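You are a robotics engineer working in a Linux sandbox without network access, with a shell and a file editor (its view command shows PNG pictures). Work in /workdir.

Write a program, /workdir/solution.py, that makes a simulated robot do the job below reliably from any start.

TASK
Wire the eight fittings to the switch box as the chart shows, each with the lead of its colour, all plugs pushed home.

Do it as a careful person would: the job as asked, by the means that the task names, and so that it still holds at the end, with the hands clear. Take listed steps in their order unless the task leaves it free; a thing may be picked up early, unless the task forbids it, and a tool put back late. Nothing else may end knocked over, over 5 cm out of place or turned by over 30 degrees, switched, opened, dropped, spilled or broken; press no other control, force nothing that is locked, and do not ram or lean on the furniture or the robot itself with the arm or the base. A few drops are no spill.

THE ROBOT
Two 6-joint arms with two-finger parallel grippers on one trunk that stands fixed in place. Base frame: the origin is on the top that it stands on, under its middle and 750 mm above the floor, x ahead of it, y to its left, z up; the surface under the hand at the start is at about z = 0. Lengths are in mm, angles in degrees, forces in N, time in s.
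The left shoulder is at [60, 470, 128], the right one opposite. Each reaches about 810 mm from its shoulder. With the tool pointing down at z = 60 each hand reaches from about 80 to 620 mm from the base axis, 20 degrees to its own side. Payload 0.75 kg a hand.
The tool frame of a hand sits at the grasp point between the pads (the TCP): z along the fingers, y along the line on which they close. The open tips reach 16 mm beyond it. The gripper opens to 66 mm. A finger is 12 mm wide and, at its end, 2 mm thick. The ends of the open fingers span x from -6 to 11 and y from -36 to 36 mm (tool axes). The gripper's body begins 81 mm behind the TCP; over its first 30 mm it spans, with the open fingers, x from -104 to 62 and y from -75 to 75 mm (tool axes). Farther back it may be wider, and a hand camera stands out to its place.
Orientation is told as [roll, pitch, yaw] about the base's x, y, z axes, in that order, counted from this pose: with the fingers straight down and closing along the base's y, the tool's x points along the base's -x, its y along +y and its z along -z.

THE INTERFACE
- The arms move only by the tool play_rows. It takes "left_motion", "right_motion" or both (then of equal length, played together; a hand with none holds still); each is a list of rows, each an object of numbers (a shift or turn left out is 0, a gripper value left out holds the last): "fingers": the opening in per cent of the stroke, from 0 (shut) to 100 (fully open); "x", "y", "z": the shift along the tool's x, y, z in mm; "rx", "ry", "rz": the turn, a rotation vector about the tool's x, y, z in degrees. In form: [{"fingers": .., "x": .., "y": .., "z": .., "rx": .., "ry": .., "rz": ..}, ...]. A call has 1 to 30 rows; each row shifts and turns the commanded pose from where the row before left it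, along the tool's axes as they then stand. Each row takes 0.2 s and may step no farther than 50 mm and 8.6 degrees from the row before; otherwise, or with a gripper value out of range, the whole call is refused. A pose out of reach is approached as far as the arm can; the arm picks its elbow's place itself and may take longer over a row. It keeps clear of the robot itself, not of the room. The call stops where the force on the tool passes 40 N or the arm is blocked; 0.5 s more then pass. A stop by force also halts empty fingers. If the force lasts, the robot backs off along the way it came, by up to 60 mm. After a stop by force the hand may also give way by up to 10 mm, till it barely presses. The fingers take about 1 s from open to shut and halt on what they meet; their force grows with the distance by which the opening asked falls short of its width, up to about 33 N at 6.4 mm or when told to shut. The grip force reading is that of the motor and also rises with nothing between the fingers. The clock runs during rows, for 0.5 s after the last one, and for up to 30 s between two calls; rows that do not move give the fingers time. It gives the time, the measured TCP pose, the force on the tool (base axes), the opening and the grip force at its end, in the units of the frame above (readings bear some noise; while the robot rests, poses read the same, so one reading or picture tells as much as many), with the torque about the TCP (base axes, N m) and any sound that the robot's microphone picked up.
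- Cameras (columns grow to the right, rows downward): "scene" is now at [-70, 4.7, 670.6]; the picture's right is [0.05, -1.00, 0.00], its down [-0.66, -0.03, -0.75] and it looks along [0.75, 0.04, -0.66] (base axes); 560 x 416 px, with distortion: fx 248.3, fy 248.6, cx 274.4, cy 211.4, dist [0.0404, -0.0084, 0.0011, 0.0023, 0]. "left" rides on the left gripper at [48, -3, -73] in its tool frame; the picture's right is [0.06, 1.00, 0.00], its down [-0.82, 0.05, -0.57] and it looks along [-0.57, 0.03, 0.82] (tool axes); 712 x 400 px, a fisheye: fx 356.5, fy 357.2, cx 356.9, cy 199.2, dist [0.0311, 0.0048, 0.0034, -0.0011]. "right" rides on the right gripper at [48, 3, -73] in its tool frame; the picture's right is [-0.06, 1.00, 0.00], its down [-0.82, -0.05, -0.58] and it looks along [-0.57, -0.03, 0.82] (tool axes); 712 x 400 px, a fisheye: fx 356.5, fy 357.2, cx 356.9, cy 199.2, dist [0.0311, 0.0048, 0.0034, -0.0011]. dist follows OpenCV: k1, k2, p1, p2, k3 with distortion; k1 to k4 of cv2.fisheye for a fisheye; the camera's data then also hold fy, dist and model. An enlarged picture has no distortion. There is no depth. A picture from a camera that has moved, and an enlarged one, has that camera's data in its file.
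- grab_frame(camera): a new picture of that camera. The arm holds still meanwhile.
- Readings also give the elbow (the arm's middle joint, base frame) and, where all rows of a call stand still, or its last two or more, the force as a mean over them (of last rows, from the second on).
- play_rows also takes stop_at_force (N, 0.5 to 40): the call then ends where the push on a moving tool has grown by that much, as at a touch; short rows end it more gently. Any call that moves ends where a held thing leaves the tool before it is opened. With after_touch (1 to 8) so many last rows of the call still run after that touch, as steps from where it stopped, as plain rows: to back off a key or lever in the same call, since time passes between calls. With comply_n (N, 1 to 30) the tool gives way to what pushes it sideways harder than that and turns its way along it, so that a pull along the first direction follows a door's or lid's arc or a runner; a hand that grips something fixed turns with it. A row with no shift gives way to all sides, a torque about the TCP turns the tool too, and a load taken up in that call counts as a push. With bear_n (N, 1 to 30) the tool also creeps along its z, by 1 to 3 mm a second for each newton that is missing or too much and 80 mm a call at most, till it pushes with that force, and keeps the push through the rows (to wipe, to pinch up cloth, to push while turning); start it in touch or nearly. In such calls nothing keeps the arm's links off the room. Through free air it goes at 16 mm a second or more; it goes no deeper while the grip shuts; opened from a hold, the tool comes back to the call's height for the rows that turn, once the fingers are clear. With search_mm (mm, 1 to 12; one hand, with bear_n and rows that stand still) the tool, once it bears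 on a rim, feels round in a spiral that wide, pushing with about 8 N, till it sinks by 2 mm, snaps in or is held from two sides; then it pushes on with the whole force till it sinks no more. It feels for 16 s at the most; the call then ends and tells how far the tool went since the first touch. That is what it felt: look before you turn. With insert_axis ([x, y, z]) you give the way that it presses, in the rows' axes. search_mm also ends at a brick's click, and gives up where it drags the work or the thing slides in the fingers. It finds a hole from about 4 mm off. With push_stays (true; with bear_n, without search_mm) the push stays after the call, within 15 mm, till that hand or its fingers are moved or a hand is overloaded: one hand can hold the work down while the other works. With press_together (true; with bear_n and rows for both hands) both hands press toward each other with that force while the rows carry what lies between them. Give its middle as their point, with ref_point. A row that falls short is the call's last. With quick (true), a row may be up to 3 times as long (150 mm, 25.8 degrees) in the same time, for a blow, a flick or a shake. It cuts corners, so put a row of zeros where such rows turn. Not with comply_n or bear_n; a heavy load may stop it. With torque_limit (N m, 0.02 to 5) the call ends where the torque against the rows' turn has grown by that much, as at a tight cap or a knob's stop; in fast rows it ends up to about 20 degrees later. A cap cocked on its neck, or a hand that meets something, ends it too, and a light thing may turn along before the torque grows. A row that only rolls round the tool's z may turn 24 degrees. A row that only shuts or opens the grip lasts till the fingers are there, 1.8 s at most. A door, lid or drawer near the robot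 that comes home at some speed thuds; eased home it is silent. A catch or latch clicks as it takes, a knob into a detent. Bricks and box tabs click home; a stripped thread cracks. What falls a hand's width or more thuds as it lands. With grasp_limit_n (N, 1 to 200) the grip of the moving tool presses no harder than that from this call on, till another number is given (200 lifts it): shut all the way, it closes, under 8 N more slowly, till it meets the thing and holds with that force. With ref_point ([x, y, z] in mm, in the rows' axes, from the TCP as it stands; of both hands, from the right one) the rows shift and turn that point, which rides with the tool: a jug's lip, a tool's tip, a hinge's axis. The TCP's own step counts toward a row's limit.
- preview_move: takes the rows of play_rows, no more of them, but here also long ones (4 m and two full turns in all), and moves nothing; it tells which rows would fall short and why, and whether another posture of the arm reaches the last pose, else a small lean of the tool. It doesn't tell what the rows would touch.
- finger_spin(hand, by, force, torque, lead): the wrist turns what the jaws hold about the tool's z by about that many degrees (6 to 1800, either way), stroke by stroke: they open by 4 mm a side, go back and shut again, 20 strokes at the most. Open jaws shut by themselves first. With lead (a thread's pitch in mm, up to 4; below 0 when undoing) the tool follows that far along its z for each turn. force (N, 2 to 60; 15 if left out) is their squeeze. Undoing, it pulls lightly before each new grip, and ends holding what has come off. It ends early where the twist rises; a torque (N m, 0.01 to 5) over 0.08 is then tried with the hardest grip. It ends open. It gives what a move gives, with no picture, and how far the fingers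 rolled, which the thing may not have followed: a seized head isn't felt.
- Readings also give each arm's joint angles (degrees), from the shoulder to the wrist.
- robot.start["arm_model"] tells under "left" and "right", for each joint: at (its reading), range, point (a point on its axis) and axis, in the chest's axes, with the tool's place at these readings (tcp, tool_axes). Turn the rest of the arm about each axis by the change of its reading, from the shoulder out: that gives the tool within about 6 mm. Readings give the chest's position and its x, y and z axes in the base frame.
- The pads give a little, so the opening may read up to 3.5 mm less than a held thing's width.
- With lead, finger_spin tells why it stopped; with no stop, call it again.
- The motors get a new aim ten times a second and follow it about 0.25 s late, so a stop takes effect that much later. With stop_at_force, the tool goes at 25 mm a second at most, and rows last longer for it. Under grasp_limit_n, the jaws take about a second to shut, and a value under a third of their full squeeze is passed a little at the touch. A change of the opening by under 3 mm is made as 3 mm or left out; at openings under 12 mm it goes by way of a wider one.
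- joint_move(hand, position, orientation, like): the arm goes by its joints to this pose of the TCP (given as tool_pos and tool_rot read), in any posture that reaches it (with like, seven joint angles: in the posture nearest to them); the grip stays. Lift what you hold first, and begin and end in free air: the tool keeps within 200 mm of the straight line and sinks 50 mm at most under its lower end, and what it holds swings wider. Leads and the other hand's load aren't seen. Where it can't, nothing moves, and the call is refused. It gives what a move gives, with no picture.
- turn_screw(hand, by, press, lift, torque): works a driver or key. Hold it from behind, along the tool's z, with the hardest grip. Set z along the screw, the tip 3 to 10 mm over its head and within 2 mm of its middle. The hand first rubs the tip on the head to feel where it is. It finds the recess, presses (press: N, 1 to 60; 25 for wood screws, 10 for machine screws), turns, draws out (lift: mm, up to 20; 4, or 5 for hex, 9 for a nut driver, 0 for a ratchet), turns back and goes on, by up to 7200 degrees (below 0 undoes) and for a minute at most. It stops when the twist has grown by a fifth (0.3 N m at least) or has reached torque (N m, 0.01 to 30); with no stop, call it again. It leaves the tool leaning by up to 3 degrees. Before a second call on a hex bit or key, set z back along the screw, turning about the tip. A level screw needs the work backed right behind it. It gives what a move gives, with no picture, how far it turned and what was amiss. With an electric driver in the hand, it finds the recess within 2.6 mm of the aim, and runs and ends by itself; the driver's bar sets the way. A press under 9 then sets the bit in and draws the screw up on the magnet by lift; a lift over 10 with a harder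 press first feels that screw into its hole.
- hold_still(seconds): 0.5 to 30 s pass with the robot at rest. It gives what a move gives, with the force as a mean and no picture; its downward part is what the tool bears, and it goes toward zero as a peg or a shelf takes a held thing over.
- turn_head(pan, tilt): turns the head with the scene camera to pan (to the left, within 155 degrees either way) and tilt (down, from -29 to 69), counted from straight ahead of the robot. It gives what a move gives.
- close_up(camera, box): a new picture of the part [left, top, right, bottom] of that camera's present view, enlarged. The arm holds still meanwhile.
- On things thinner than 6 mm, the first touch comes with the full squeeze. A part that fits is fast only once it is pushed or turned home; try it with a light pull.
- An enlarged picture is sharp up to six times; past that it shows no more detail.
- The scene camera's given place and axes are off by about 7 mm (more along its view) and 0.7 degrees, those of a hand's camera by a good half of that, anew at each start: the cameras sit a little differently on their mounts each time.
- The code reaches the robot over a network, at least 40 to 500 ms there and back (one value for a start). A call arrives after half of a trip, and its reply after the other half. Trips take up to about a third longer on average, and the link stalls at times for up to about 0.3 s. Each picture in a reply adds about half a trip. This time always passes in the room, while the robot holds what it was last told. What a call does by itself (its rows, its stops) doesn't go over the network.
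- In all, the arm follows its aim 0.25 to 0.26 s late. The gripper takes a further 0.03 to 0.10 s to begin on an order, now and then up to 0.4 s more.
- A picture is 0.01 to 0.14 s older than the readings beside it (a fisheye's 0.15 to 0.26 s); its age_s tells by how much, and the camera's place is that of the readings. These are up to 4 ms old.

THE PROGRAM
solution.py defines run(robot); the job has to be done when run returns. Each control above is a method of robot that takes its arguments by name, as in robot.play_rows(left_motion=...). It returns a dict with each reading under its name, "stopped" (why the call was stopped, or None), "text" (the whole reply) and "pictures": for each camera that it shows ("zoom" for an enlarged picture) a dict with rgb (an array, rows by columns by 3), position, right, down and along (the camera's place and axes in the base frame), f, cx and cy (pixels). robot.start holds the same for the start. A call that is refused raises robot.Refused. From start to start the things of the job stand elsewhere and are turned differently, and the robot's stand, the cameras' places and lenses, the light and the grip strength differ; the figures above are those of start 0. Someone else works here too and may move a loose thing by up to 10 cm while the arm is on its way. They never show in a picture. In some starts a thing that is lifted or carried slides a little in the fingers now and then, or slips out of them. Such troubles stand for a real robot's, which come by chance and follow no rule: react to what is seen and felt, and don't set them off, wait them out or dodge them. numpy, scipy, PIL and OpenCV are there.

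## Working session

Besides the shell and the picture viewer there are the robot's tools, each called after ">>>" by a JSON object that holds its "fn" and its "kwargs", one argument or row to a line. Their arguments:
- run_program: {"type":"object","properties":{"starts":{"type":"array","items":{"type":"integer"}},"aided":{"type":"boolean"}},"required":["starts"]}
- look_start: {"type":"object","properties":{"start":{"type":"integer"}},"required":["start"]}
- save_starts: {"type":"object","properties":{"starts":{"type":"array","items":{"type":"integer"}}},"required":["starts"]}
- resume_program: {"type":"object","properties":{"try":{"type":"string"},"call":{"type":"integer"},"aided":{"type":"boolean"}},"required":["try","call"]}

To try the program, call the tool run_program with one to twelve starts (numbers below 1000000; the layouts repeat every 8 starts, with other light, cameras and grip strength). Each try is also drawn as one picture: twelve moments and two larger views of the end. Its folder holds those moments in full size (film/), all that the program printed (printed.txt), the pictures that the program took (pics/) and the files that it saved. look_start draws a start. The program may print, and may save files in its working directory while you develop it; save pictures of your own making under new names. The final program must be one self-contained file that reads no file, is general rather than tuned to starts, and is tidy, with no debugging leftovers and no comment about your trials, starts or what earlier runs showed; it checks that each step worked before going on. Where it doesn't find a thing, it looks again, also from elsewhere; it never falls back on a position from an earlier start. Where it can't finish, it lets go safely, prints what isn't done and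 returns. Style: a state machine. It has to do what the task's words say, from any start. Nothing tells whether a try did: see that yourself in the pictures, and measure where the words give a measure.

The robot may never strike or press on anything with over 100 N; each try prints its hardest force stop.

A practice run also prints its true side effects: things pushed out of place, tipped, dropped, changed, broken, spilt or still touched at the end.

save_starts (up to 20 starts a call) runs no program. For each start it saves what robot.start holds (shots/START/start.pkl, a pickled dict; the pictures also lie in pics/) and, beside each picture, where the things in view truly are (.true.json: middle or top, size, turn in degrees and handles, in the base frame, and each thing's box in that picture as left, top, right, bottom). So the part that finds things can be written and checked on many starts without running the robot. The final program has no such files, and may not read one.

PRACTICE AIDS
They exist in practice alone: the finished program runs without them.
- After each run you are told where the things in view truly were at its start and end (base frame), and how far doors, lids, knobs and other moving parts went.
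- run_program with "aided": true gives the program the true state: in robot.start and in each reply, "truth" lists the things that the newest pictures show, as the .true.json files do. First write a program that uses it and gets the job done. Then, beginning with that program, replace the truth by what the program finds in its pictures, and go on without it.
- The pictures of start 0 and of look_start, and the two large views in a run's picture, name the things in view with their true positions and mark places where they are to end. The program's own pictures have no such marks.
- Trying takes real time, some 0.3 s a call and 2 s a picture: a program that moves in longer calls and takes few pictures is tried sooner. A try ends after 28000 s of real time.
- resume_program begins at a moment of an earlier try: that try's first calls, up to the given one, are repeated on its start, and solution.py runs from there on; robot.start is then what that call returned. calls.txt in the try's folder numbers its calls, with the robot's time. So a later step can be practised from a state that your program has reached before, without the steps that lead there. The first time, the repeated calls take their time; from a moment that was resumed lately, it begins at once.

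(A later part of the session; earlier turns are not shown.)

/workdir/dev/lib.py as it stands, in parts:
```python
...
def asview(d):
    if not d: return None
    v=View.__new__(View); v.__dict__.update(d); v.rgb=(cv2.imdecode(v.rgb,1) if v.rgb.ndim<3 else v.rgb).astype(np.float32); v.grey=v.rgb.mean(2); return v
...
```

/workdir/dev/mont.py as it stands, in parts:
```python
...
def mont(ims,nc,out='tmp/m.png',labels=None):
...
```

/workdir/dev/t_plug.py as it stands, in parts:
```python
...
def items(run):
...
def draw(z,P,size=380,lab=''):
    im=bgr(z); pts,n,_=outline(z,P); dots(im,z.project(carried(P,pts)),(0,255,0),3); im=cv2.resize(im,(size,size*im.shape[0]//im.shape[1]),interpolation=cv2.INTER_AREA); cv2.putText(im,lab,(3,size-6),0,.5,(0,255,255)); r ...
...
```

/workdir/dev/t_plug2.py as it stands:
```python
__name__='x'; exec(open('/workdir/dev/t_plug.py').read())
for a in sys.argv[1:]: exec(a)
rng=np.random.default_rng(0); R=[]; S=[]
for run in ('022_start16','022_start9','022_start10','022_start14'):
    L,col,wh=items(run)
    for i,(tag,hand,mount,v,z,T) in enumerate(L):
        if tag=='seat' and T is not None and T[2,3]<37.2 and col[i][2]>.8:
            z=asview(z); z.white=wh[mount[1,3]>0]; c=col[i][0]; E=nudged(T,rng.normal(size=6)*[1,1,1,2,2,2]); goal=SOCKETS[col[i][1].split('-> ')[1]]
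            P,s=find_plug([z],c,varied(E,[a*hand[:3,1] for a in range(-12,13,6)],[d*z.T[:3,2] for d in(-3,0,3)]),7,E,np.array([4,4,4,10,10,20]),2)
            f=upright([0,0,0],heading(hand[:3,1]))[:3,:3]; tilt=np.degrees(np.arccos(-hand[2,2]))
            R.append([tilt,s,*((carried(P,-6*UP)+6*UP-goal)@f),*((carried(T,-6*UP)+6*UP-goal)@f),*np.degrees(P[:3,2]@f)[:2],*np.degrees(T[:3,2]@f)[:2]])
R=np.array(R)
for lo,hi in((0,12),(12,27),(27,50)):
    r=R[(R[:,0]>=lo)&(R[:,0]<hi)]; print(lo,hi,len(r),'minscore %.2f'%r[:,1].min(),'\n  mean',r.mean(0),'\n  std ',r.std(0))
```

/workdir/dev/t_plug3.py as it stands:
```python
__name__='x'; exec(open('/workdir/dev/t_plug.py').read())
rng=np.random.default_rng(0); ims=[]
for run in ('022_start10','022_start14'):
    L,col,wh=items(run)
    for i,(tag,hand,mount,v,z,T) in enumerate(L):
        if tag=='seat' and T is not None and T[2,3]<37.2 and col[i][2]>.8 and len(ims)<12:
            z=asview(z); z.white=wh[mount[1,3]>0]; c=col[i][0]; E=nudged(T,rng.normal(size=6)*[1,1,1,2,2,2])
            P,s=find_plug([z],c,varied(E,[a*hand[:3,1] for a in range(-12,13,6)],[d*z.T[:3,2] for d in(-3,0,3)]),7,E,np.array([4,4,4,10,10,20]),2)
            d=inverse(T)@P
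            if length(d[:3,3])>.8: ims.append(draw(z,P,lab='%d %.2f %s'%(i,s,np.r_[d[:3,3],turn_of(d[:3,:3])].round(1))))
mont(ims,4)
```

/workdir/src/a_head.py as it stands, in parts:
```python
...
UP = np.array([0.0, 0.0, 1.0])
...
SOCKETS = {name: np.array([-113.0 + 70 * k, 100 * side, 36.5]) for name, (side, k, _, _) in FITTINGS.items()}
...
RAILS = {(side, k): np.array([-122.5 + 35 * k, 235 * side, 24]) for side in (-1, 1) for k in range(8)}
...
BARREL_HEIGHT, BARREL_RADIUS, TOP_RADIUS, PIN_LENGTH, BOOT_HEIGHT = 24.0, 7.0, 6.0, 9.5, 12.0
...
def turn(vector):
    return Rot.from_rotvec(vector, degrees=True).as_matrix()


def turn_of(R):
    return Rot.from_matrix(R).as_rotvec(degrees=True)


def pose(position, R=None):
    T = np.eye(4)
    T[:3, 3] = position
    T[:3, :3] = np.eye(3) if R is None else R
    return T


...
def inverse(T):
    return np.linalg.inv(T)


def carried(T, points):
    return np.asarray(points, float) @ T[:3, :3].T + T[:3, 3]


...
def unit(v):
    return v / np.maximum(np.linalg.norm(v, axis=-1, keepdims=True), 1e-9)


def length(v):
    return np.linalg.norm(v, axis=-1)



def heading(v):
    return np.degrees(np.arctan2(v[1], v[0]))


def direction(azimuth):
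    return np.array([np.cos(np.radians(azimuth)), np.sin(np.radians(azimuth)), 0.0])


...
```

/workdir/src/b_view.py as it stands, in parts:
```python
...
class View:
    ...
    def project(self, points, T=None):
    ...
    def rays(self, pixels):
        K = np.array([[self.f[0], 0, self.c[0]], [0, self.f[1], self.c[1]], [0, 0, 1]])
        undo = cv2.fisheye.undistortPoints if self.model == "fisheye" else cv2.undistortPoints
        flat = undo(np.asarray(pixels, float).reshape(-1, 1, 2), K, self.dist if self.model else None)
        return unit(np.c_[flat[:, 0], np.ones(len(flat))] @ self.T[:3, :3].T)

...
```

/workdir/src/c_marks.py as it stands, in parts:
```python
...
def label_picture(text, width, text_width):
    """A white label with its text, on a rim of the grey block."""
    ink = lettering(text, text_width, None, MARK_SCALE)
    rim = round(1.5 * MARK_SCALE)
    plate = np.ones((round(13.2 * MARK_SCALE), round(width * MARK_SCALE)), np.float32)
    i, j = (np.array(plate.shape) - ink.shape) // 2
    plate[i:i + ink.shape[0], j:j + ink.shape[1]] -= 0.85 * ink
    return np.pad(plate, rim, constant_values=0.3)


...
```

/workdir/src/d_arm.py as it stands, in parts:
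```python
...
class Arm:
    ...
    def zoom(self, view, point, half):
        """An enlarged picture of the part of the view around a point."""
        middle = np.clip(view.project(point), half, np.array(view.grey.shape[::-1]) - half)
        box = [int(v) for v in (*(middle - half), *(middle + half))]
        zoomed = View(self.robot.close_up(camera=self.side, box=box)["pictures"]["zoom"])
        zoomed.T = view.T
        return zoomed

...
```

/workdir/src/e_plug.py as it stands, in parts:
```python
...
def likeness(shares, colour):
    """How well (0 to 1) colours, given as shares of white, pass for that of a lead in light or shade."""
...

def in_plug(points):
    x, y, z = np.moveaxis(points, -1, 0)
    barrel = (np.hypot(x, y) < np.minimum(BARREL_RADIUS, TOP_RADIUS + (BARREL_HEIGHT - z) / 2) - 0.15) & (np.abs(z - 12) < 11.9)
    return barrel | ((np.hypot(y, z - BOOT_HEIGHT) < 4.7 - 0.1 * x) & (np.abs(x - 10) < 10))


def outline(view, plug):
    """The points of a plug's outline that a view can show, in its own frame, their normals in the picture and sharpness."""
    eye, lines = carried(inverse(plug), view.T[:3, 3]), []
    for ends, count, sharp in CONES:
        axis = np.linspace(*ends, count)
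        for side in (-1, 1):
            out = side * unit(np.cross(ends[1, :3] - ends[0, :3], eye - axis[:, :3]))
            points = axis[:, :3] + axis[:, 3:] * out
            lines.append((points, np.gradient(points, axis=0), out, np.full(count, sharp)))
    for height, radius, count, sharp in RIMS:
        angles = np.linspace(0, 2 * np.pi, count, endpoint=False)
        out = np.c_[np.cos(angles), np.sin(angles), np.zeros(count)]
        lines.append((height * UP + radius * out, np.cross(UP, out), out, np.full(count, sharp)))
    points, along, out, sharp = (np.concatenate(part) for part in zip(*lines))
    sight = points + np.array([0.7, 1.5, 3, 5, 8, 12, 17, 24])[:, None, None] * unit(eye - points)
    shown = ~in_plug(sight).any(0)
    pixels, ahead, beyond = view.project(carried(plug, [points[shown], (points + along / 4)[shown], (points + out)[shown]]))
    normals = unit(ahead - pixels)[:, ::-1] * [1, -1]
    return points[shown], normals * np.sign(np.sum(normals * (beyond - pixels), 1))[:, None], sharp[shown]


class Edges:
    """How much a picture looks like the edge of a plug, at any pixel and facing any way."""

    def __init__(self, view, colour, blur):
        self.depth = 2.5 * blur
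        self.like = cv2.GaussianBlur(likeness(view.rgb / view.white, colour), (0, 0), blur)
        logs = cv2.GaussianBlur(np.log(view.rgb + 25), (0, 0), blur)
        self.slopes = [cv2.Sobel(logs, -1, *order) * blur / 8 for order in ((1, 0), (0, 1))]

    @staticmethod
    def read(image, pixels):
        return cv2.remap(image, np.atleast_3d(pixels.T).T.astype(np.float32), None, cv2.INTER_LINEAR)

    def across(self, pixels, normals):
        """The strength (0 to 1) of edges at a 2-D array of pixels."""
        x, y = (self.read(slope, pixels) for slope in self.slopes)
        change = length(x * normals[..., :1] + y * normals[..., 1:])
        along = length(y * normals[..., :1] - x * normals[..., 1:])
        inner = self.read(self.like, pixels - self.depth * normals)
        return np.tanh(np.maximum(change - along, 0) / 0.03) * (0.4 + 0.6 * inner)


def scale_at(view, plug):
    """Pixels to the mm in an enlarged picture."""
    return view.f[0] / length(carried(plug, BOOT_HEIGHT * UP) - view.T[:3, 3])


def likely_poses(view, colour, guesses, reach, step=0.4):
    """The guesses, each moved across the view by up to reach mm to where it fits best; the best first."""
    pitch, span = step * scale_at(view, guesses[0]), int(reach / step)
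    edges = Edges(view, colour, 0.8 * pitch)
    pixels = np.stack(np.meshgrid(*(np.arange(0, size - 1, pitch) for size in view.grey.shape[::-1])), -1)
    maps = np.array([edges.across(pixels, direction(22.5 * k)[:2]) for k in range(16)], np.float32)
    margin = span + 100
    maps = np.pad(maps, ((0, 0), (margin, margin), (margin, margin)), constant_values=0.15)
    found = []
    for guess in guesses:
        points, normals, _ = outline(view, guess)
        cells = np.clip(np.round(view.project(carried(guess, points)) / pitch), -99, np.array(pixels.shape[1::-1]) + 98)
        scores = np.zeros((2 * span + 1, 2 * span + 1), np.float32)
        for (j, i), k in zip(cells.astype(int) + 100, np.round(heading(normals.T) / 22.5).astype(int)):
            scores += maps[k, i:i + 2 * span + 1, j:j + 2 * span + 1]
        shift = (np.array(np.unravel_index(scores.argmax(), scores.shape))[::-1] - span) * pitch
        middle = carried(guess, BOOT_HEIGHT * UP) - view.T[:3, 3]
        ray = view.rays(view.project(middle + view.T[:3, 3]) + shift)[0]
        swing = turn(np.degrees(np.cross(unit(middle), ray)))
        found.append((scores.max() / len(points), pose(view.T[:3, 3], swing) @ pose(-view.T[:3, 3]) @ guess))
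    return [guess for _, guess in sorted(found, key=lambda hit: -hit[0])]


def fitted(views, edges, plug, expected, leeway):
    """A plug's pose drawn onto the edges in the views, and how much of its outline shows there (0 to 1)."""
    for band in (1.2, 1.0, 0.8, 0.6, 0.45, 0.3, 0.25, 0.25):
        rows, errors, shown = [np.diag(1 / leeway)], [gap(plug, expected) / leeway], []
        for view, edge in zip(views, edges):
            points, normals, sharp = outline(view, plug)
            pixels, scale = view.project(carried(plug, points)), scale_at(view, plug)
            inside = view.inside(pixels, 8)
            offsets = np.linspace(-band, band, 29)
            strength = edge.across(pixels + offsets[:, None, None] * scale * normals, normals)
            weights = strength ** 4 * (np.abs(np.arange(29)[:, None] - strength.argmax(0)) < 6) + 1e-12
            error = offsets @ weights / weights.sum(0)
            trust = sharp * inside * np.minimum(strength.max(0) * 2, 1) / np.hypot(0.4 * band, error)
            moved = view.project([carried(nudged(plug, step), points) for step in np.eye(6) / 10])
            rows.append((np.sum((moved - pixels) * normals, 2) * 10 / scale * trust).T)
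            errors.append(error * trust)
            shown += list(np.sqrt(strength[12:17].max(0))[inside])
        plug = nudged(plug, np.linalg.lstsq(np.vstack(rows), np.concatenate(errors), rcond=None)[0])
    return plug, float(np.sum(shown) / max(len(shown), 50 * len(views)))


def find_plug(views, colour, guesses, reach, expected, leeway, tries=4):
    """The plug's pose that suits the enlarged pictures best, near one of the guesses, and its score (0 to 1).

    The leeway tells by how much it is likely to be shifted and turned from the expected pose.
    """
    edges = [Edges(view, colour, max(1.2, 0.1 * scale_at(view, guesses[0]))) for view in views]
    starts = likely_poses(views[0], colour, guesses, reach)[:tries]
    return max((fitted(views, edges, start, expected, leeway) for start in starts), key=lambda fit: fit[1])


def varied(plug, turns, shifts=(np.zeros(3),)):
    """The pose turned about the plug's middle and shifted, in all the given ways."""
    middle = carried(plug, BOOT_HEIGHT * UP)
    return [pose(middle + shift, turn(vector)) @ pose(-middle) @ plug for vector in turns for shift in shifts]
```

```bash
cd /workdir; python3 - <<'EOF'
p='src/e_plug.py'; s=open(p).read()
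s=s.replace('''        inner = self.read(self.like, pixels - self.depth * normals)
        return np.tanh(np.maximum(change - along, 0) / 0.03) * (0.4 + 0.6 * inner)
''','''        return np.tanh(np.maximum(change - along, 0) / 0.03)

    def merit(self, pixels, normals):
        """Like across, but kinder to faint edges, and with regard to the colour on their inner side."""
        return np.sqrt(self.across(pixels, normals)) * (0.6 + 0.4 * self.read(self.like, pixels - self.depth * normals))
''')
s=s.replace("maps = np.array([edges.across(","maps = np.array([edges.merit(").replace("constant_values=0.15","constant_values=0.3")
s=s.replace("shown += list(np.sqrt(strength[12:17].max(0))[inside])","shown += list(edge.merit(pixels + np.linspace(-0.08, 0.08, 3)[:, None, None] * scale * normals, normals).max(0)[inside])")
open(p,'w').write(s)
EOF
python3 dev/t_plug2.py; sed -i "s/if length(d\[:3,3\])>.8/if length(d[:3,3])>1.2/; s/('022_start10','022_start14')/('022_start16','022_start9','022_start10','022_start14')/" dev/t_plug3.py; python3 dev/t_plug3.py
```

```text
0 12 29 minscore 0.76 
  mean [ 3.81  0.84  0.11 -0.   -0.08  0.12  0.11 -0.01 -0.15 -0.76 -0.16 -0.88] 
  std  [3.53 0.04 0.2  0.19 0.2  0.23 0.25 0.18 0.67 1.45 0.68 1.43]
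12 27 15 minscore 0.70 
  mean [20.53  0.82  0.24  0.09 -0.07  0.23 -0.11 -0.06 -0.29 -1.42 -0.26 -1.1 ] 
  std  [4.44 0.05 0.2  0.13 0.19 0.27 0.28 0.18 0.59 1.39 0.74 1.55]
27 50 15 minscore 0.62 
  mean [32.41  0.8   0.19 -0.03 -0.37  0.18 -0.09 -0.16 -0.01 -1.87  0.02 -0.55] 
  std  [3.15 0.07 0.21 0.18 0.9  0.19 0.19 0.13 1.03 4.6  0.97 1.15]
```

View /workdir/tmp/m.png

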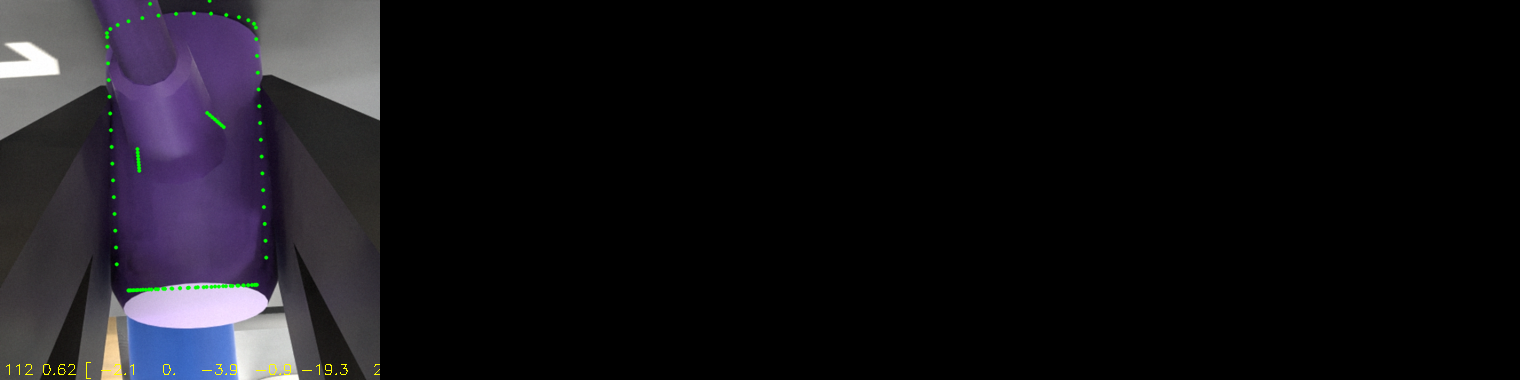

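```bash
cd /workdir; python3 - <<'EOF'
p='src/e_plug.py'; s=open(p).read()
s=s.replace("leeway, tries=4)","leeway, tries=8)")
s=s.replace('''    shown = ~in_plug(sight).any(0)
''','''    edge_on = (np.abs(unit(eye - points)[:, 2]) < 0.08) & (np.sum(out * (eye - points), 1) < -1)
    shown = ~in_plug(sight).any(0) & ~edge_on
''')
s+='''

def held_plug(zoom, colour, expected, hand):
    """The pose of a plug in the fingers, where it may have slid and swung."""
    guesses = varied(expected, np.outer(np.arange(-24, 25, 4), hand[:3, 1]), np.outer([-6, -3, 0, 3, 6], zoom.T[:3, 2]))
    return find_plug([zoom], colour, guesses, 10, expected, np.array([2, 2, 2, 5, 5, 10]))


def standing_plug(zoom, colour, place):
    """The pose of a plug that stands in a hole, however it is turned, and though it may lean."""
    leans = [np.zeros(3)] + [lean * direction(azimuth) for lean in (14, 28) for azimuth in range(0, 360, 45)]
    guesses = [pose(place + length(lean) / 4 * UP, turn(lean) @ turn(azimuth * UP)) for lean in leans for azimuth in range(0, 360, 15)]
    expected = likely_poses(zoom, colour, guesses, 8, 0.6)[0]
    guesses = varied(expected, [np.zeros(3), *np.eye(3) * 6, *np.eye(3) * -6])
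    return find_plug([zoom], colour, guesses, 3, pose(place + UP, expected[:3, :3]), np.array([0.7, 0.7, 2, 10, 10, 10]), 4)
'''
open(p,'w').write(s)
EOF
cat > dev/t_plug4.py <<'EOF'
__name__='x'; exec(open('/workdir/dev/t_plug.py').read())
rng=np.random.default_rng(0); ims=[]; R=[]; t0=time.time(); mode=sys.argv[1]
PL={**SOCKETS,**RAILS}
for run in sys.argv[2:]:
    L,col,wh=items(run)
    for i,(tag,hand,mount,v,z,T) in enumerate(L):
        if T is None or (tag=='locate')!=(mode=='stand') or (mode=='held' and i%3): continue
        z=asview(z); z.white=wh[mount[1,3]>0]; c=col[i][0]
        if mode=='held':
            E=varied(T,[hand[:3,1]*rng.uniform(-14,14)],[hand[:3,:3]@(rng.uniform(-5,5,3)*[1,.1,1])])[0]; P,s=held_plug(z,c,E,hand)
        else:
            h=col[i][1].split(' ',1)[1].split(' ->')[0]; P,s=standing_plug(z,c,PL[eval(h) if h[0]=='(' else h])
        d=inverse(T)@P; e=np.r_[carried(d,15*UP)-15*UP,turn_of(d[:3,:3])]; bad=length(e[:3])>(.8 if mode=='held' else 2) or length(e[3:5])>4 or s<.72 or abs(e[5])>12
        if bad: ims.append(draw(z,P,300,lab='%s %d %.2f/%.2f %.0f z%.0f'%(run[-2:],i,s,col[i][2],length(e[:3]),P[2,3])))
        else: R.append([s,*e,P[2,3]])
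R=np.array(R); print(len(R),len(ims),'%.1fs'%((time.time()-t0)/(len(R)+len(ims))),R.min(0),R.mean(0),R.std(0),sep='\n'); mont(ims[:20],5)
EOF
python3 dev/t_plug4.py held 022_start16 022_start9 022_start10; cp tmp/m.png tmp/m1.png;  python3 dev/t_plug4.py stand 022_start16 022_start9 022_start10 021_start2 021_start5
```

```text
92
20
0.3s
[ 0.73 -0.54 -0.16 -0.42 -0.52 -0.48 -5.6  36.13]
[ 0.81 -0.02 -0.01 -0.03 -0.02  0.   -0.39 53.62]
[ 0.05  0.14  0.04  0.1   0.13  0.17  2.   17.09]Traceback (most recent call last):
  File "/workdir/dev/t_plug4.py", line 5, in <module>
    L,col,wh=items(run)
             ~~~~~^^^^^
  File "<string>", line 4, in items
EOFError: Ran out of input
```

View /workdir/tmp/m1.png

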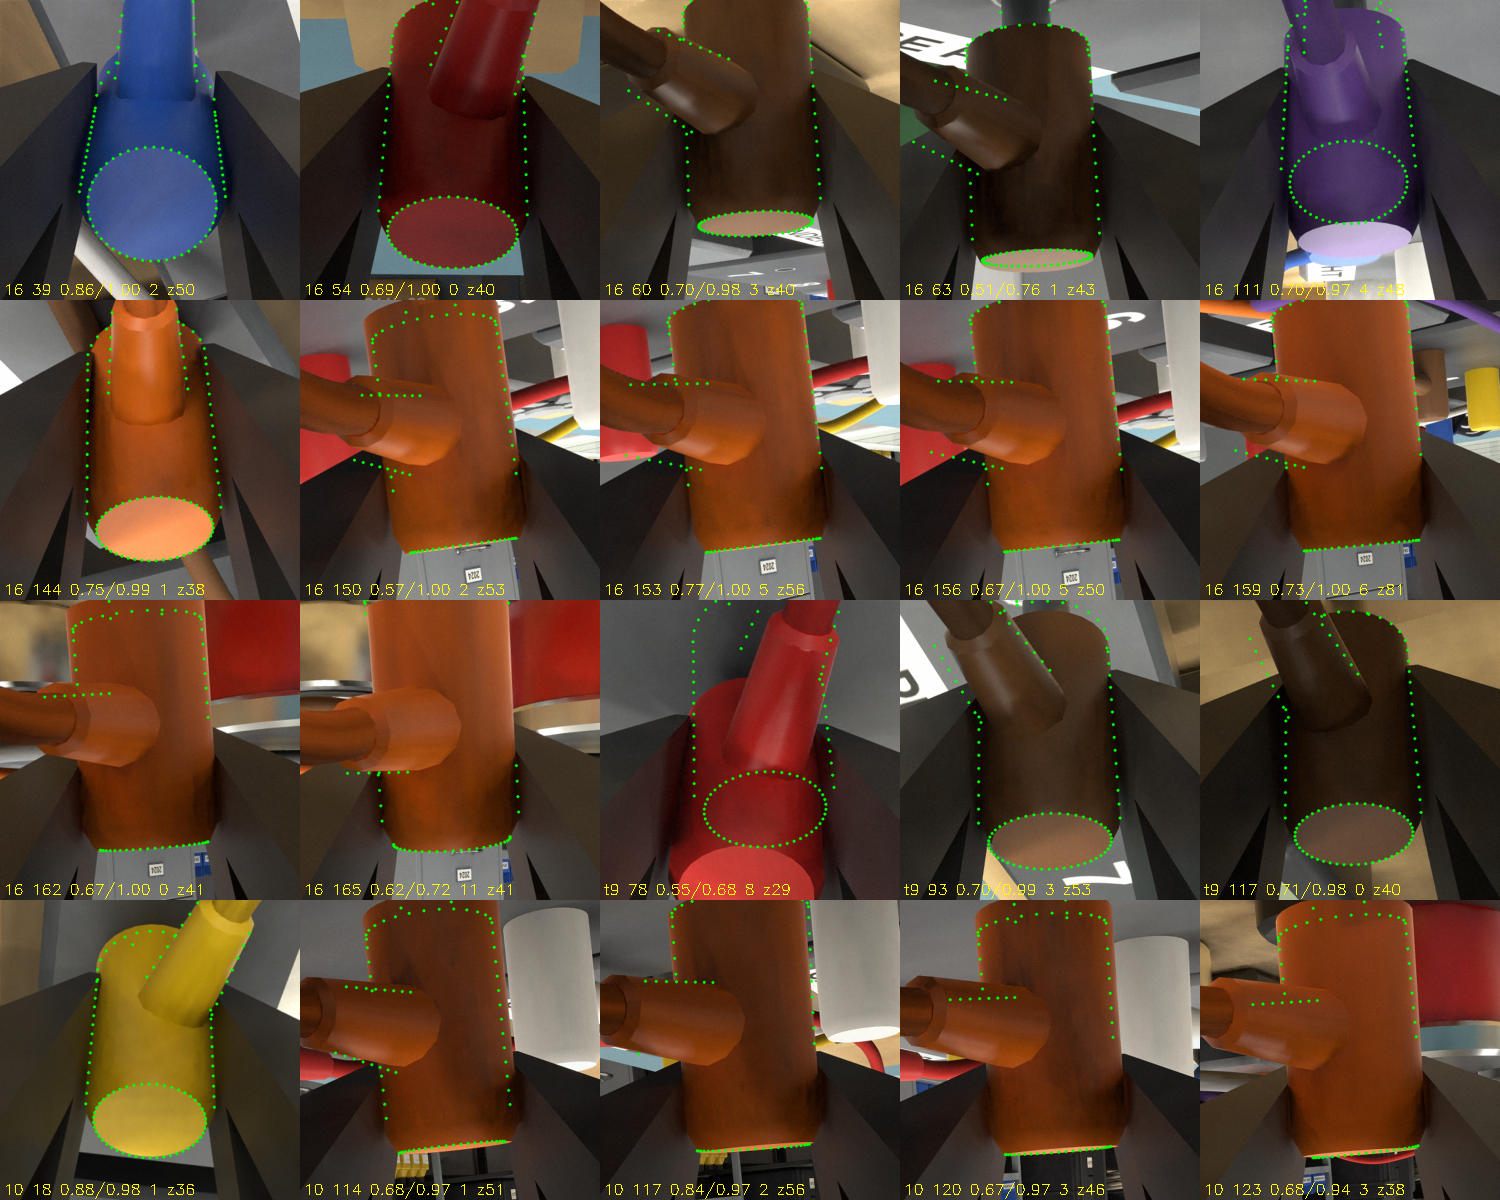

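View /workdir/tmp/m.png

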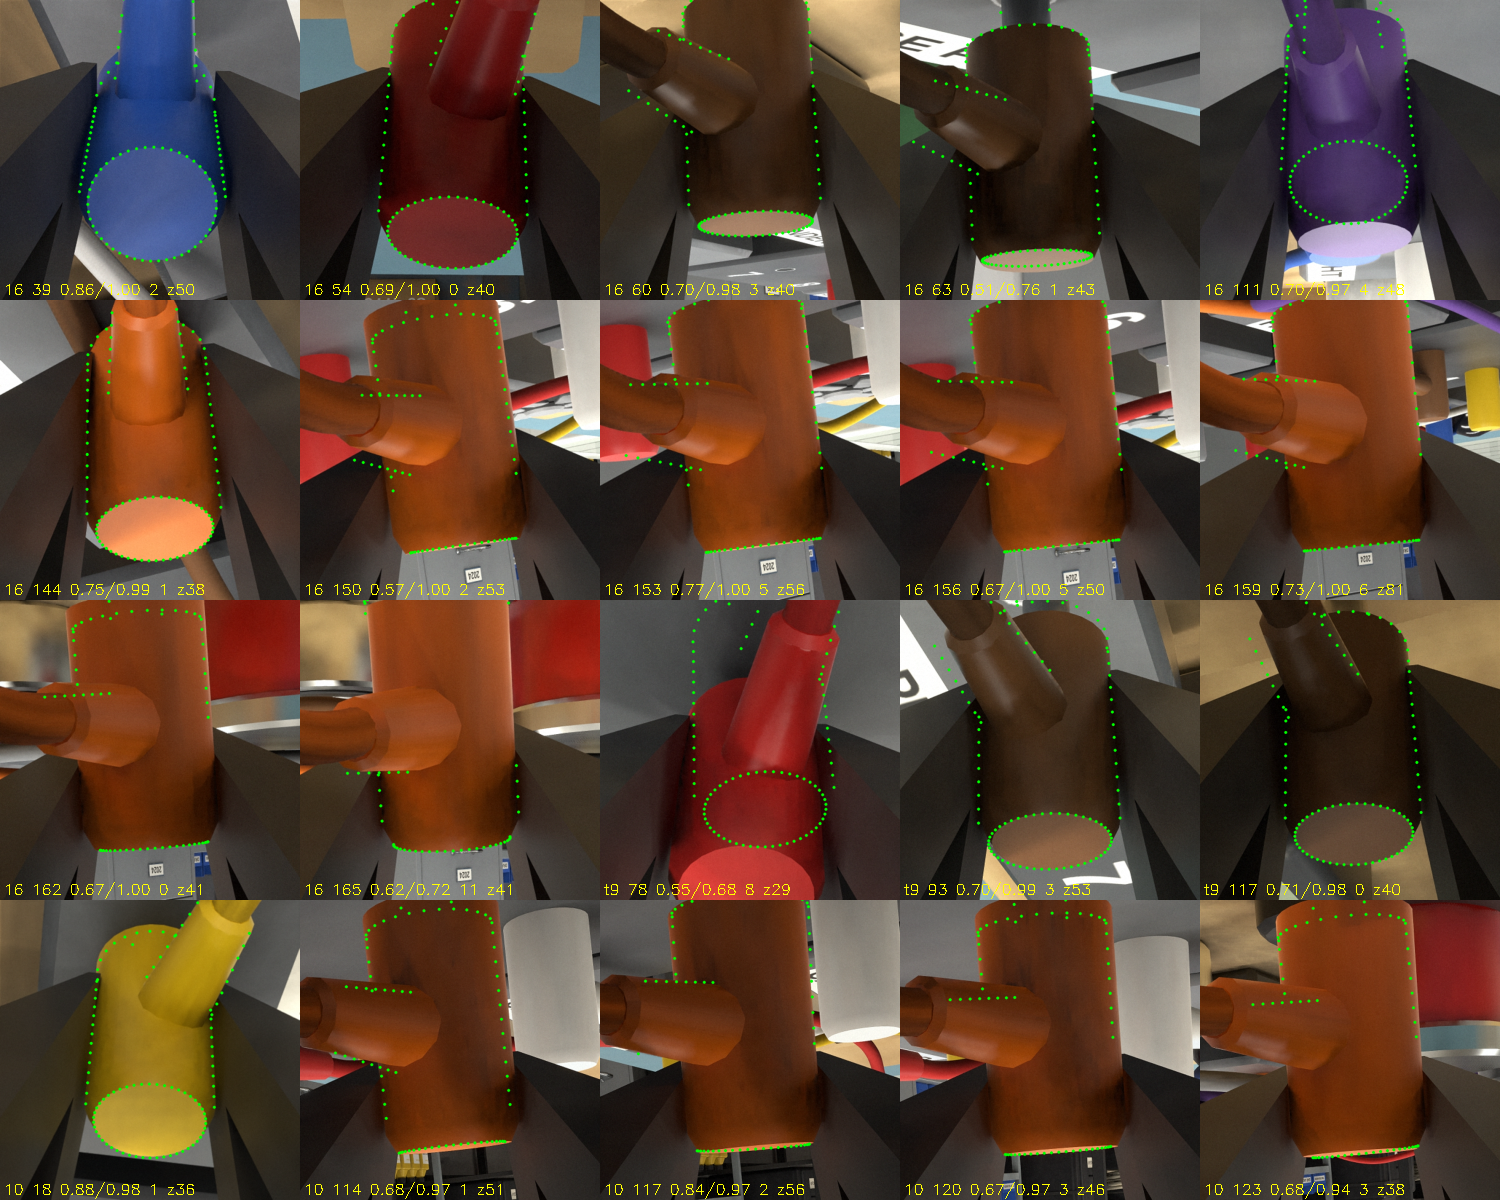

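```bash
cd /workdir; python3 - <<'EOF'
p='src/e_plug.py'; s=open(p).read()
a=s.index('class Edges'); b=s.index('def scale_at')
s=s[:a]+'''class Edges:
    """How strongly a picture's colour steps across given lines; smooth shading does not count."""

    def __init__(self, view, blur):
        logs = np.log(view.rgb + 25)
        self.slopes = [[cv2.Sobel(cv2.GaussianBlur(logs, (0, 0), sigma), -1, *order) * blur / 8 for order in ((1, 0), (0, 1))]
                       for sigma in (blur, 3.5 * blur)]

    def across(self, pixels, normals):
        """The strength (0 to 1) of edges at a 2-D array of pixels."""
        at, u, v = pixels.astype(np.float32), normals[..., :1], normals[..., 1:]
        (x, y), (wide_x, wide_y) = ([cv2.remap(slope, at, None, cv2.INTER_LINEAR) for slope in pair] for pair in self.slopes)
        return np.tanh(np.maximum(length(x * u + y * v) - length(y * u - x * v) - length(wide_x * u + wide_y * v), 0) / 0.02)


'''+s[b:]
a=s.index('def likely_poses'); b=s.index('def fitted')
s=s[:a]+'''def likely_poses(view, colour, guesses, reach, step=0.4):
    """The guesses, each moved across the view by up to reach mm to where it fits best; the best first."""
    pitch, span = step * scale_at(view, guesses[0]), int(reach / step)
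    edges, like = Edges(view, 0.8 * pitch), likeness(cv2.GaussianBlur(view.rgb, (0, 0), pitch) / view.white, colour)
    pixels = np.stack(np.meshgrid(*(np.arange(0, size - 1, pitch) for size in view.grey.shape[::-1])), -1)
    maps = [edges.across(pixels, direction(22.5 * k)[:2]) for k in range(8)]
    maps.append(cv2.remap(like, pixels.astype(np.float32), None, cv2.INTER_LINEAR))
    maps = np.pad(np.array(maps, np.float32), ((0, 0), (span + 100,) * 2, (span + 100,) * 2), constant_values=0.2)
    found = []
    for guess in guesses:
        points, normals, _ = outline(view, guess)
        cells = np.round(view.project(carried(guess, np.vstack([points, CORE]))) / pitch).astype(int)
        layers = [*np.round(heading(normals.T) / 22.5).astype(int) % 8] + [8] * len(CORE)
        scores = np.zeros((2 * span + 1, 2 * span + 1), np.float32)
        for (j, i), k in zip(np.clip(cells, -99, np.array(pixels.shape[1::-1]) + 98) + 100, layers):
            scores += maps[k, i:i + 2 * span + 1, j:j + 2 * span + 1]
        shift = (np.array(np.unravel_index(scores.argmax(), scores.shape))[::-1] - span) * pitch
        middle = carried(guess, BOOT_HEIGHT * UP) - view.T[:3, 3]
        ray = view.rays(view.project(middle + view.T[:3, 3]) + shift)[0]
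        swing = turn(np.degrees(np.cross(unit(middle), ray)))
        found.append((scores.max() / len(cells), pose(view.T[:3, 3], swing) @ pose(-view.T[:3, 3]) @ guess))
    return [guess for _, guess in sorted(found, key=lambda hit: -hit[0])]


'''+s[b:]
s=s.replace("shown += list(edge.merit(pixels + np.linspace(-0.08, 0.08, 3)[:, None, None] * scale * normals, normals).max(0)[inside])","shown += list(strength[7:22].max(0)[inside])")
s=s.replace("Edges(view, colour, max(","Edges(view, max(")
s=s.replace('''

def in_plug''','''CORE = np.vstack([[(x, y, z) for x, y in ((3, 3), (3, -3), (-3, 3), (-3, -3)) for z in range(2, 23, 4)],
                  [(x, 0, BOOT_HEIGHT) for x in range(9, 25, 2)]])


def in_plug''')
open(p,'w').write(s)
EOF
python3 dev/t_plug2.py; python3 dev/t_plug4.py held 022_start16 022_start9 022_start10; cp tmp/m.png tmp/m1.png;  python3 dev/t_plug4.py stand 022_start16 022_start9 022_start10 021_start5
```

```text
0 12 29 minscore 0.46 
  mean [ 3.81  0.87  0.11  0.    0.02  0.12  0.11 -0.01 -0.17 -0.81 -0.16 -0.88] 
  std  [3.53 0.09 0.19 0.2  0.61 0.23 0.25 0.18 0.72 1.46 0.68 1.43]
12 27 15 minscore 0.51 
  mean [20.53  0.84  0.    0.15 -0.18  0.23 -0.11 -0.06  0.35 -2.26 -0.26 -1.1 ] 
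  std  [4.44 0.11 0.63 0.45 0.44 0.27 0.28 0.18 1.91 2.44 0.74 1.55]
27 50 15 minscore 0.79 
  mean [32.41  0.87  0.18 -0.04 -0.14  0.18 -0.09 -0.16  0.01 -0.62  0.02 -0.55] 
  std  [3.15 0.05 0.19 0.19 0.14 0.19 0.19 0.13 0.99 1.16 0.97 1.15]
93
19
0.4s
[ 0.76 -0.48 -0.16 -0.39 -0.49 -0.4  -5.58 36.14]
[ 0.88 -0.02 -0.01 -0.03 -0.01  0.02 -0.31 52.67]
[ 0.04  0.13  0.04  0.1   0.12  0.17  1.84 16.27]
67
17
0.8s
[ 0.73 -0.45 -0.42 -0.89 -1.48 -2.01 -9.33 23.48]
[ 0.92  0.03  0.08  0.1   0.29 -0.13 -0.26 26.16]
[0.06 0.26 0.2  0.46 0.71 0.67 2.17 3.61]
```

View /workdir/tmp/m1.png

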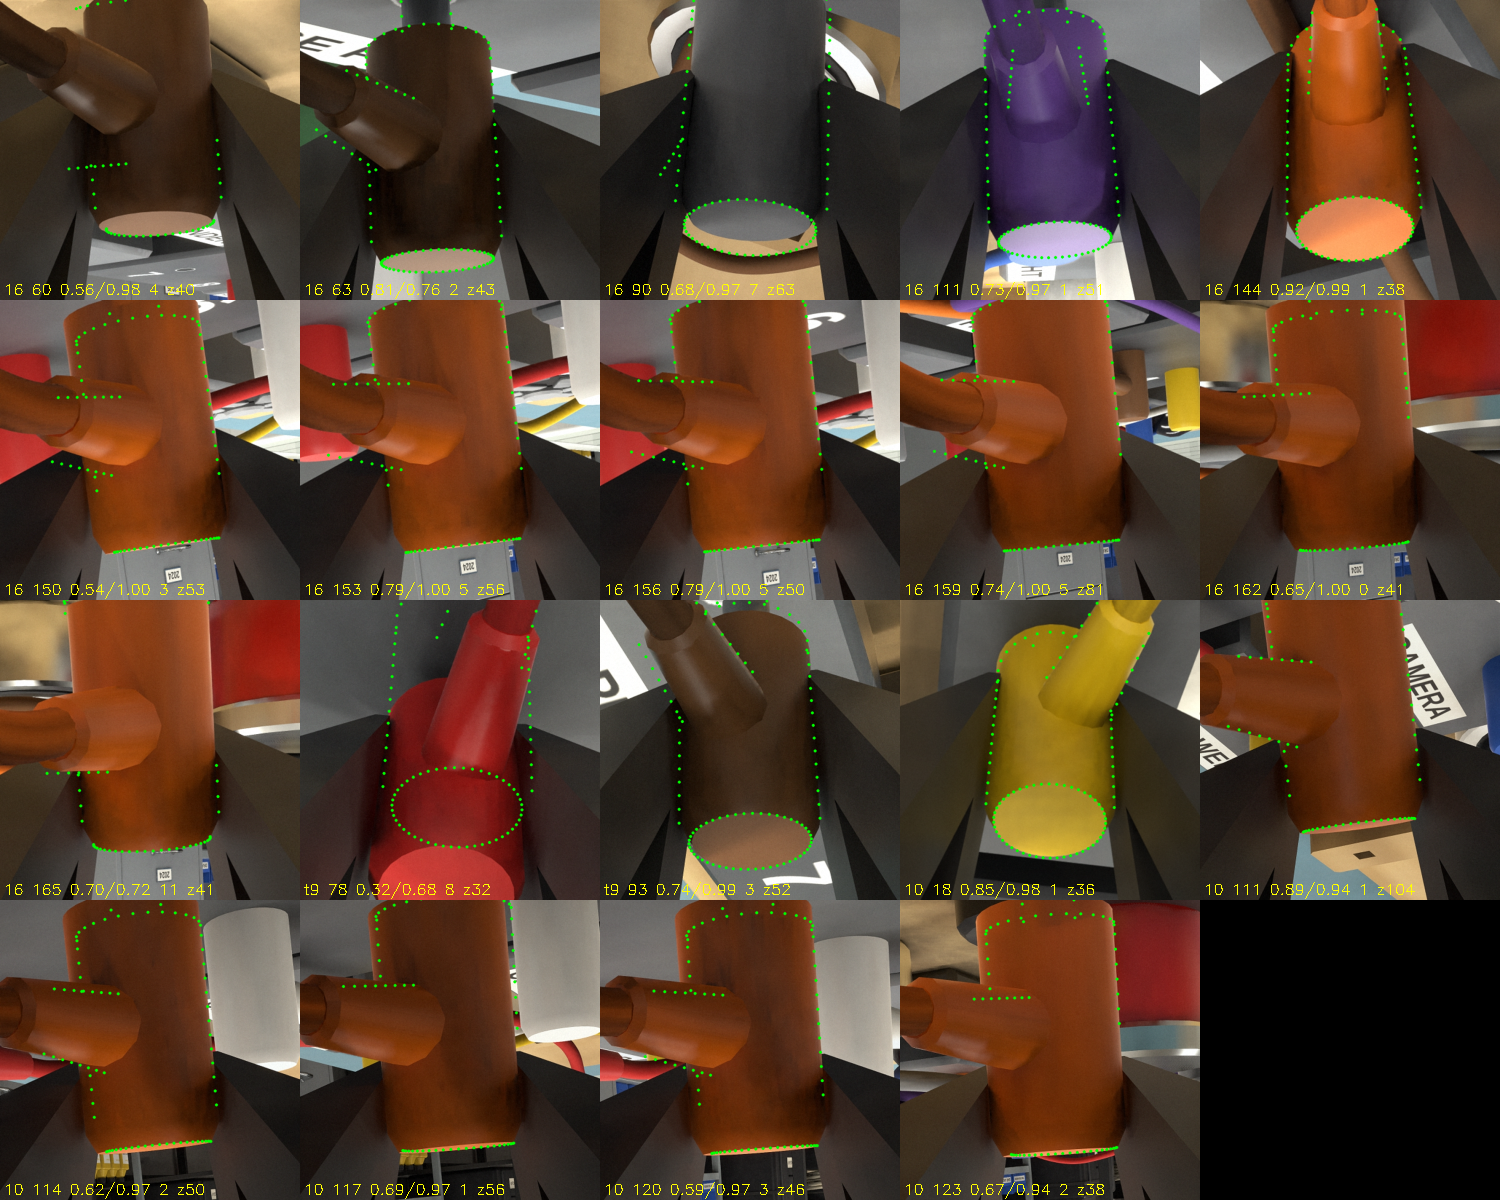

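View /workdir/tmp/m.png

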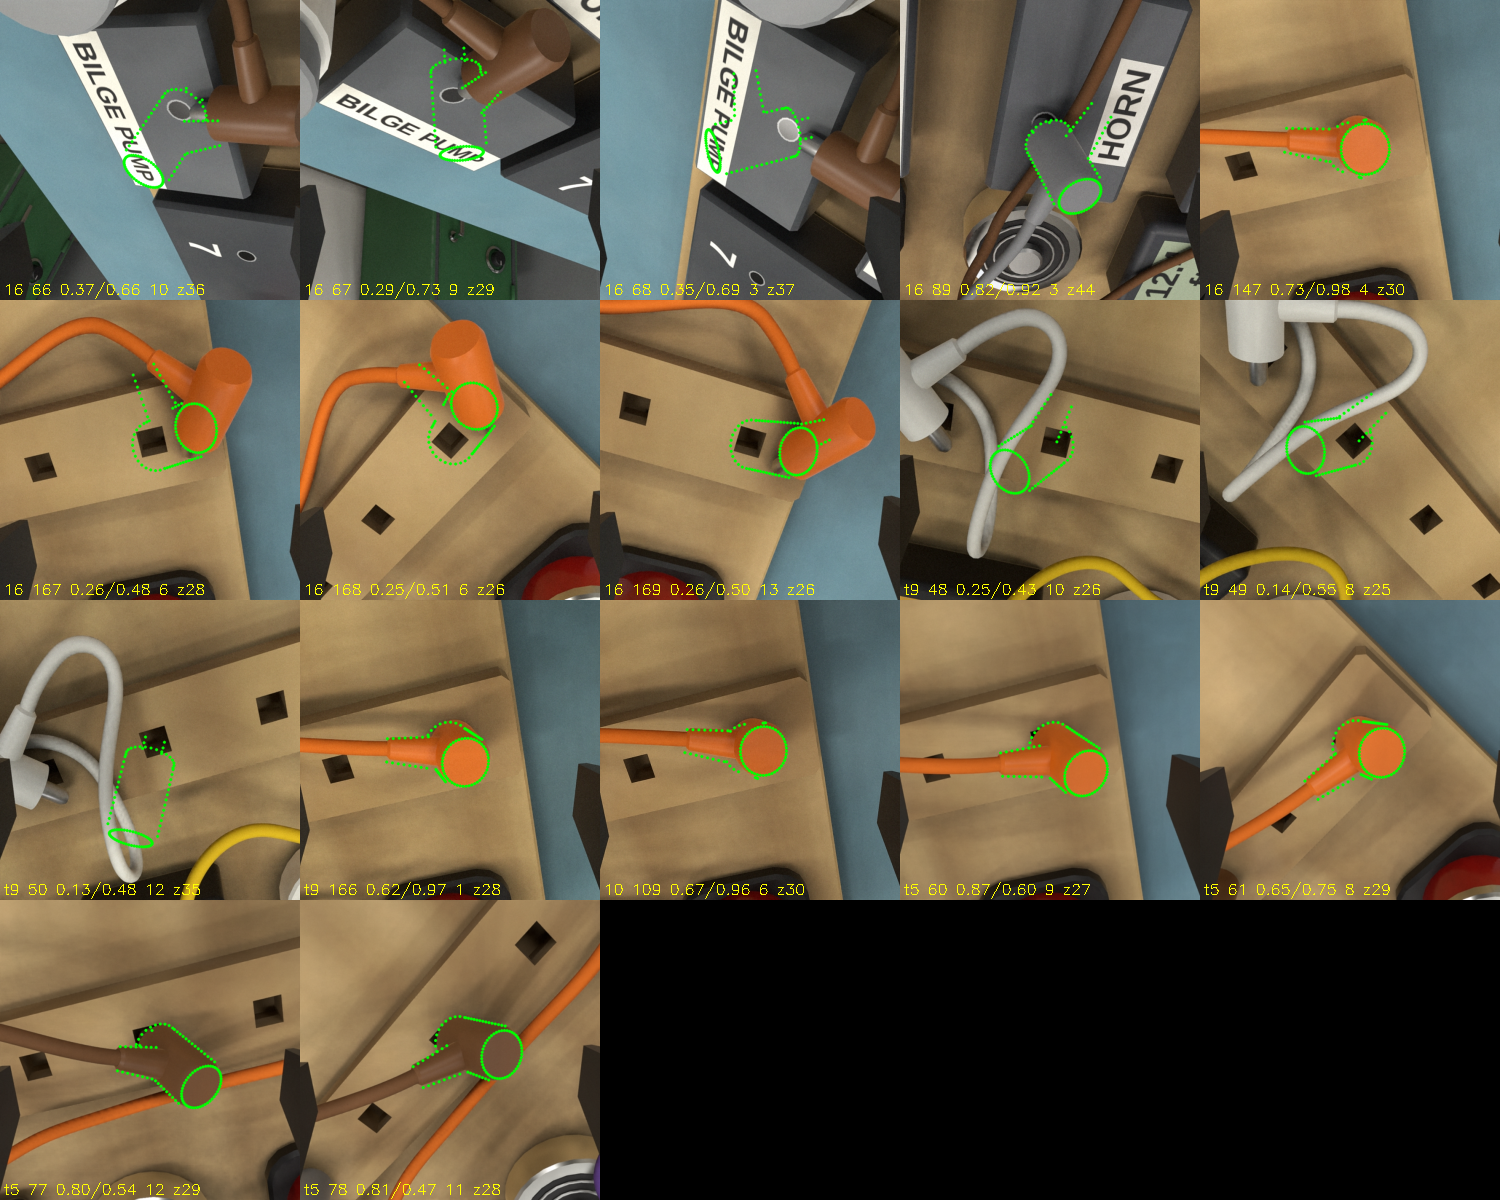

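```bash
cd /workdir; python3 - <<'EOF'
p='src/e_plug.py'; s=open(p).read()
a=s.index('def find_plug'); 
s=s[:a]+'''def varied(plug, turns, shifts=(np.zeros(3),)):
    """The pose turned about the middle of the plug's top and shifted, in all the given ways."""
    top = carried(plug, BARREL_HEIGHT * UP)
    return [pose(top + shift, turn(vector)) @ pose(-top) @ plug for vector in turns for shift in shifts]


def best_fit(views, starts, expected, leeway):
    """The plug's pose that suits the enlarged pictures best, from any of the starts, and its score (0 to 1).

    The leeway tells by how much it is likely to be shifted and turned from the expected pose.
    """
    edges = [Edges(view, max(1.2, 0.1 * scale_at(view, starts[0]))) for view in views]
    fits = []
    for size in (2, 1, 0):
        fits += [fitted(views, edges, start, expected, np.array(leeway)) for start in starts]
        best = max(fits, key=lambda fit: fit[1])
        sight = (best[0][:3, 3] - views[0].T[:3, 3]) / 50
        starts = varied(best[0], np.vstack([np.eye(3), -np.eye(3)]) * 5 * size) + varied(best[0], [0 * UP], [size * sight, -size * sight])
        if best[1] > 0.86:
            break
    return best


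def held_plug(zoom, colour, expected, hand, swing=24):
    """The pose of a plug in the fingers, where it may have slid and swung, and its score."""
    guesses = varied(expected, np.outer(np.arange(-swing, swing + 1, 4), hand[:3, 1]), np.outer([-6, -3, 0, 3, 6], zoom.T[:3, 2]))
    return best_fit([zoom], [expected] + likely_poses(zoom, colour, guesses, 10)[:6], expected, [2, 2, 2, 5, 5, 10])


def standing_plug(zooms, colour, place):
    """The pose of a plug that stands in a hole, however it is turned and though it may lean, and its score."""
    leans = [np.zeros(3)] + [lean * direction(azimuth) for lean in (14, 28) for azimuth in range(0, 360, 45)]
    guesses = [pose(place + length(lean) / 5 * UP, turn(lean) @ turn(azimuth * UP)) for lean in leans for azimuth in range(0, 360, 15)]
    starts = [start for zoom in zooms for start in likely_poses(zoom, colour, guesses, 8, 0.6)[:4]]
    return best_fit(zooms, starts, pose(place + UP), [0.7, 0.7, 2, 1e3, 1e3, 1e3])
'''
open(p,'w').write(s)
EOF
sed -i 's/standing_plug(z,c/standing_plug([z],c/' dev/t_plug4.py; sed -i 's/P,s=find_plug(.*$/P,s=held_plug(z,c,E,hand)/' dev/t_plug2.py
python3 dev/t_plug2.py; python3 dev/t_plug4.py stand 022_start14 022_start9 022_start10 | head -2;  python3 dev/t_plug4.py held 022_start16 022_start9 022_start10 022_start14; python3 - <<'EOF'
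import cv2; m=cv2.imread('/workdir/tmp/m.png'); cv2.imwrite('/workdir/tmp/m.png',cv2.resize(m,None,fx=.75,fy=.75,interpolation=cv2.INTER_AREA))
EOF
```

```text
0 12 29 minscore 0.54 
  mean [ 3.81  0.88  0.14  0.05 -0.02  0.12  0.11 -0.01 -0.24 -1.06 -0.16 -0.88] 
  std  [3.53 0.08 0.21 0.34 0.38 0.23 0.25 0.18 0.95 2.09 0.68 1.43]
12 27 15 minscore 0.86 
  mean [20.53  0.89  0.24  0.08 -0.07  0.23 -0.11 -0.06 -0.28 -1.41 -0.26 -1.1 ] 
  std  [4.44 0.02 0.22 0.17 0.21 0.27 0.28 0.18 0.62 1.41 0.74 1.55]
27 50 15 minscore 0.79 
  mean [32.41  0.87  0.18 -0.03 -0.14  0.18 -0.09 -0.16  0.01 -0.62  0.02 -0.55] 
  std  [3.15 0.05 0.19 0.18 0.14 0.19 0.19 0.13 0.98 1.15 0.97 1.15]
50
6
123
18
0.5s
[ 0.76 -0.55 -0.16 -0.57 -0.5  -0.88 -5.94 36.2 ]
[ 0.88 -0.   -0.01 -0.02 -0.    0.   -0.33 53.43]
[ 0.04  0.16  0.04  0.12  0.13  0.23  2.06 17.5 ]
```

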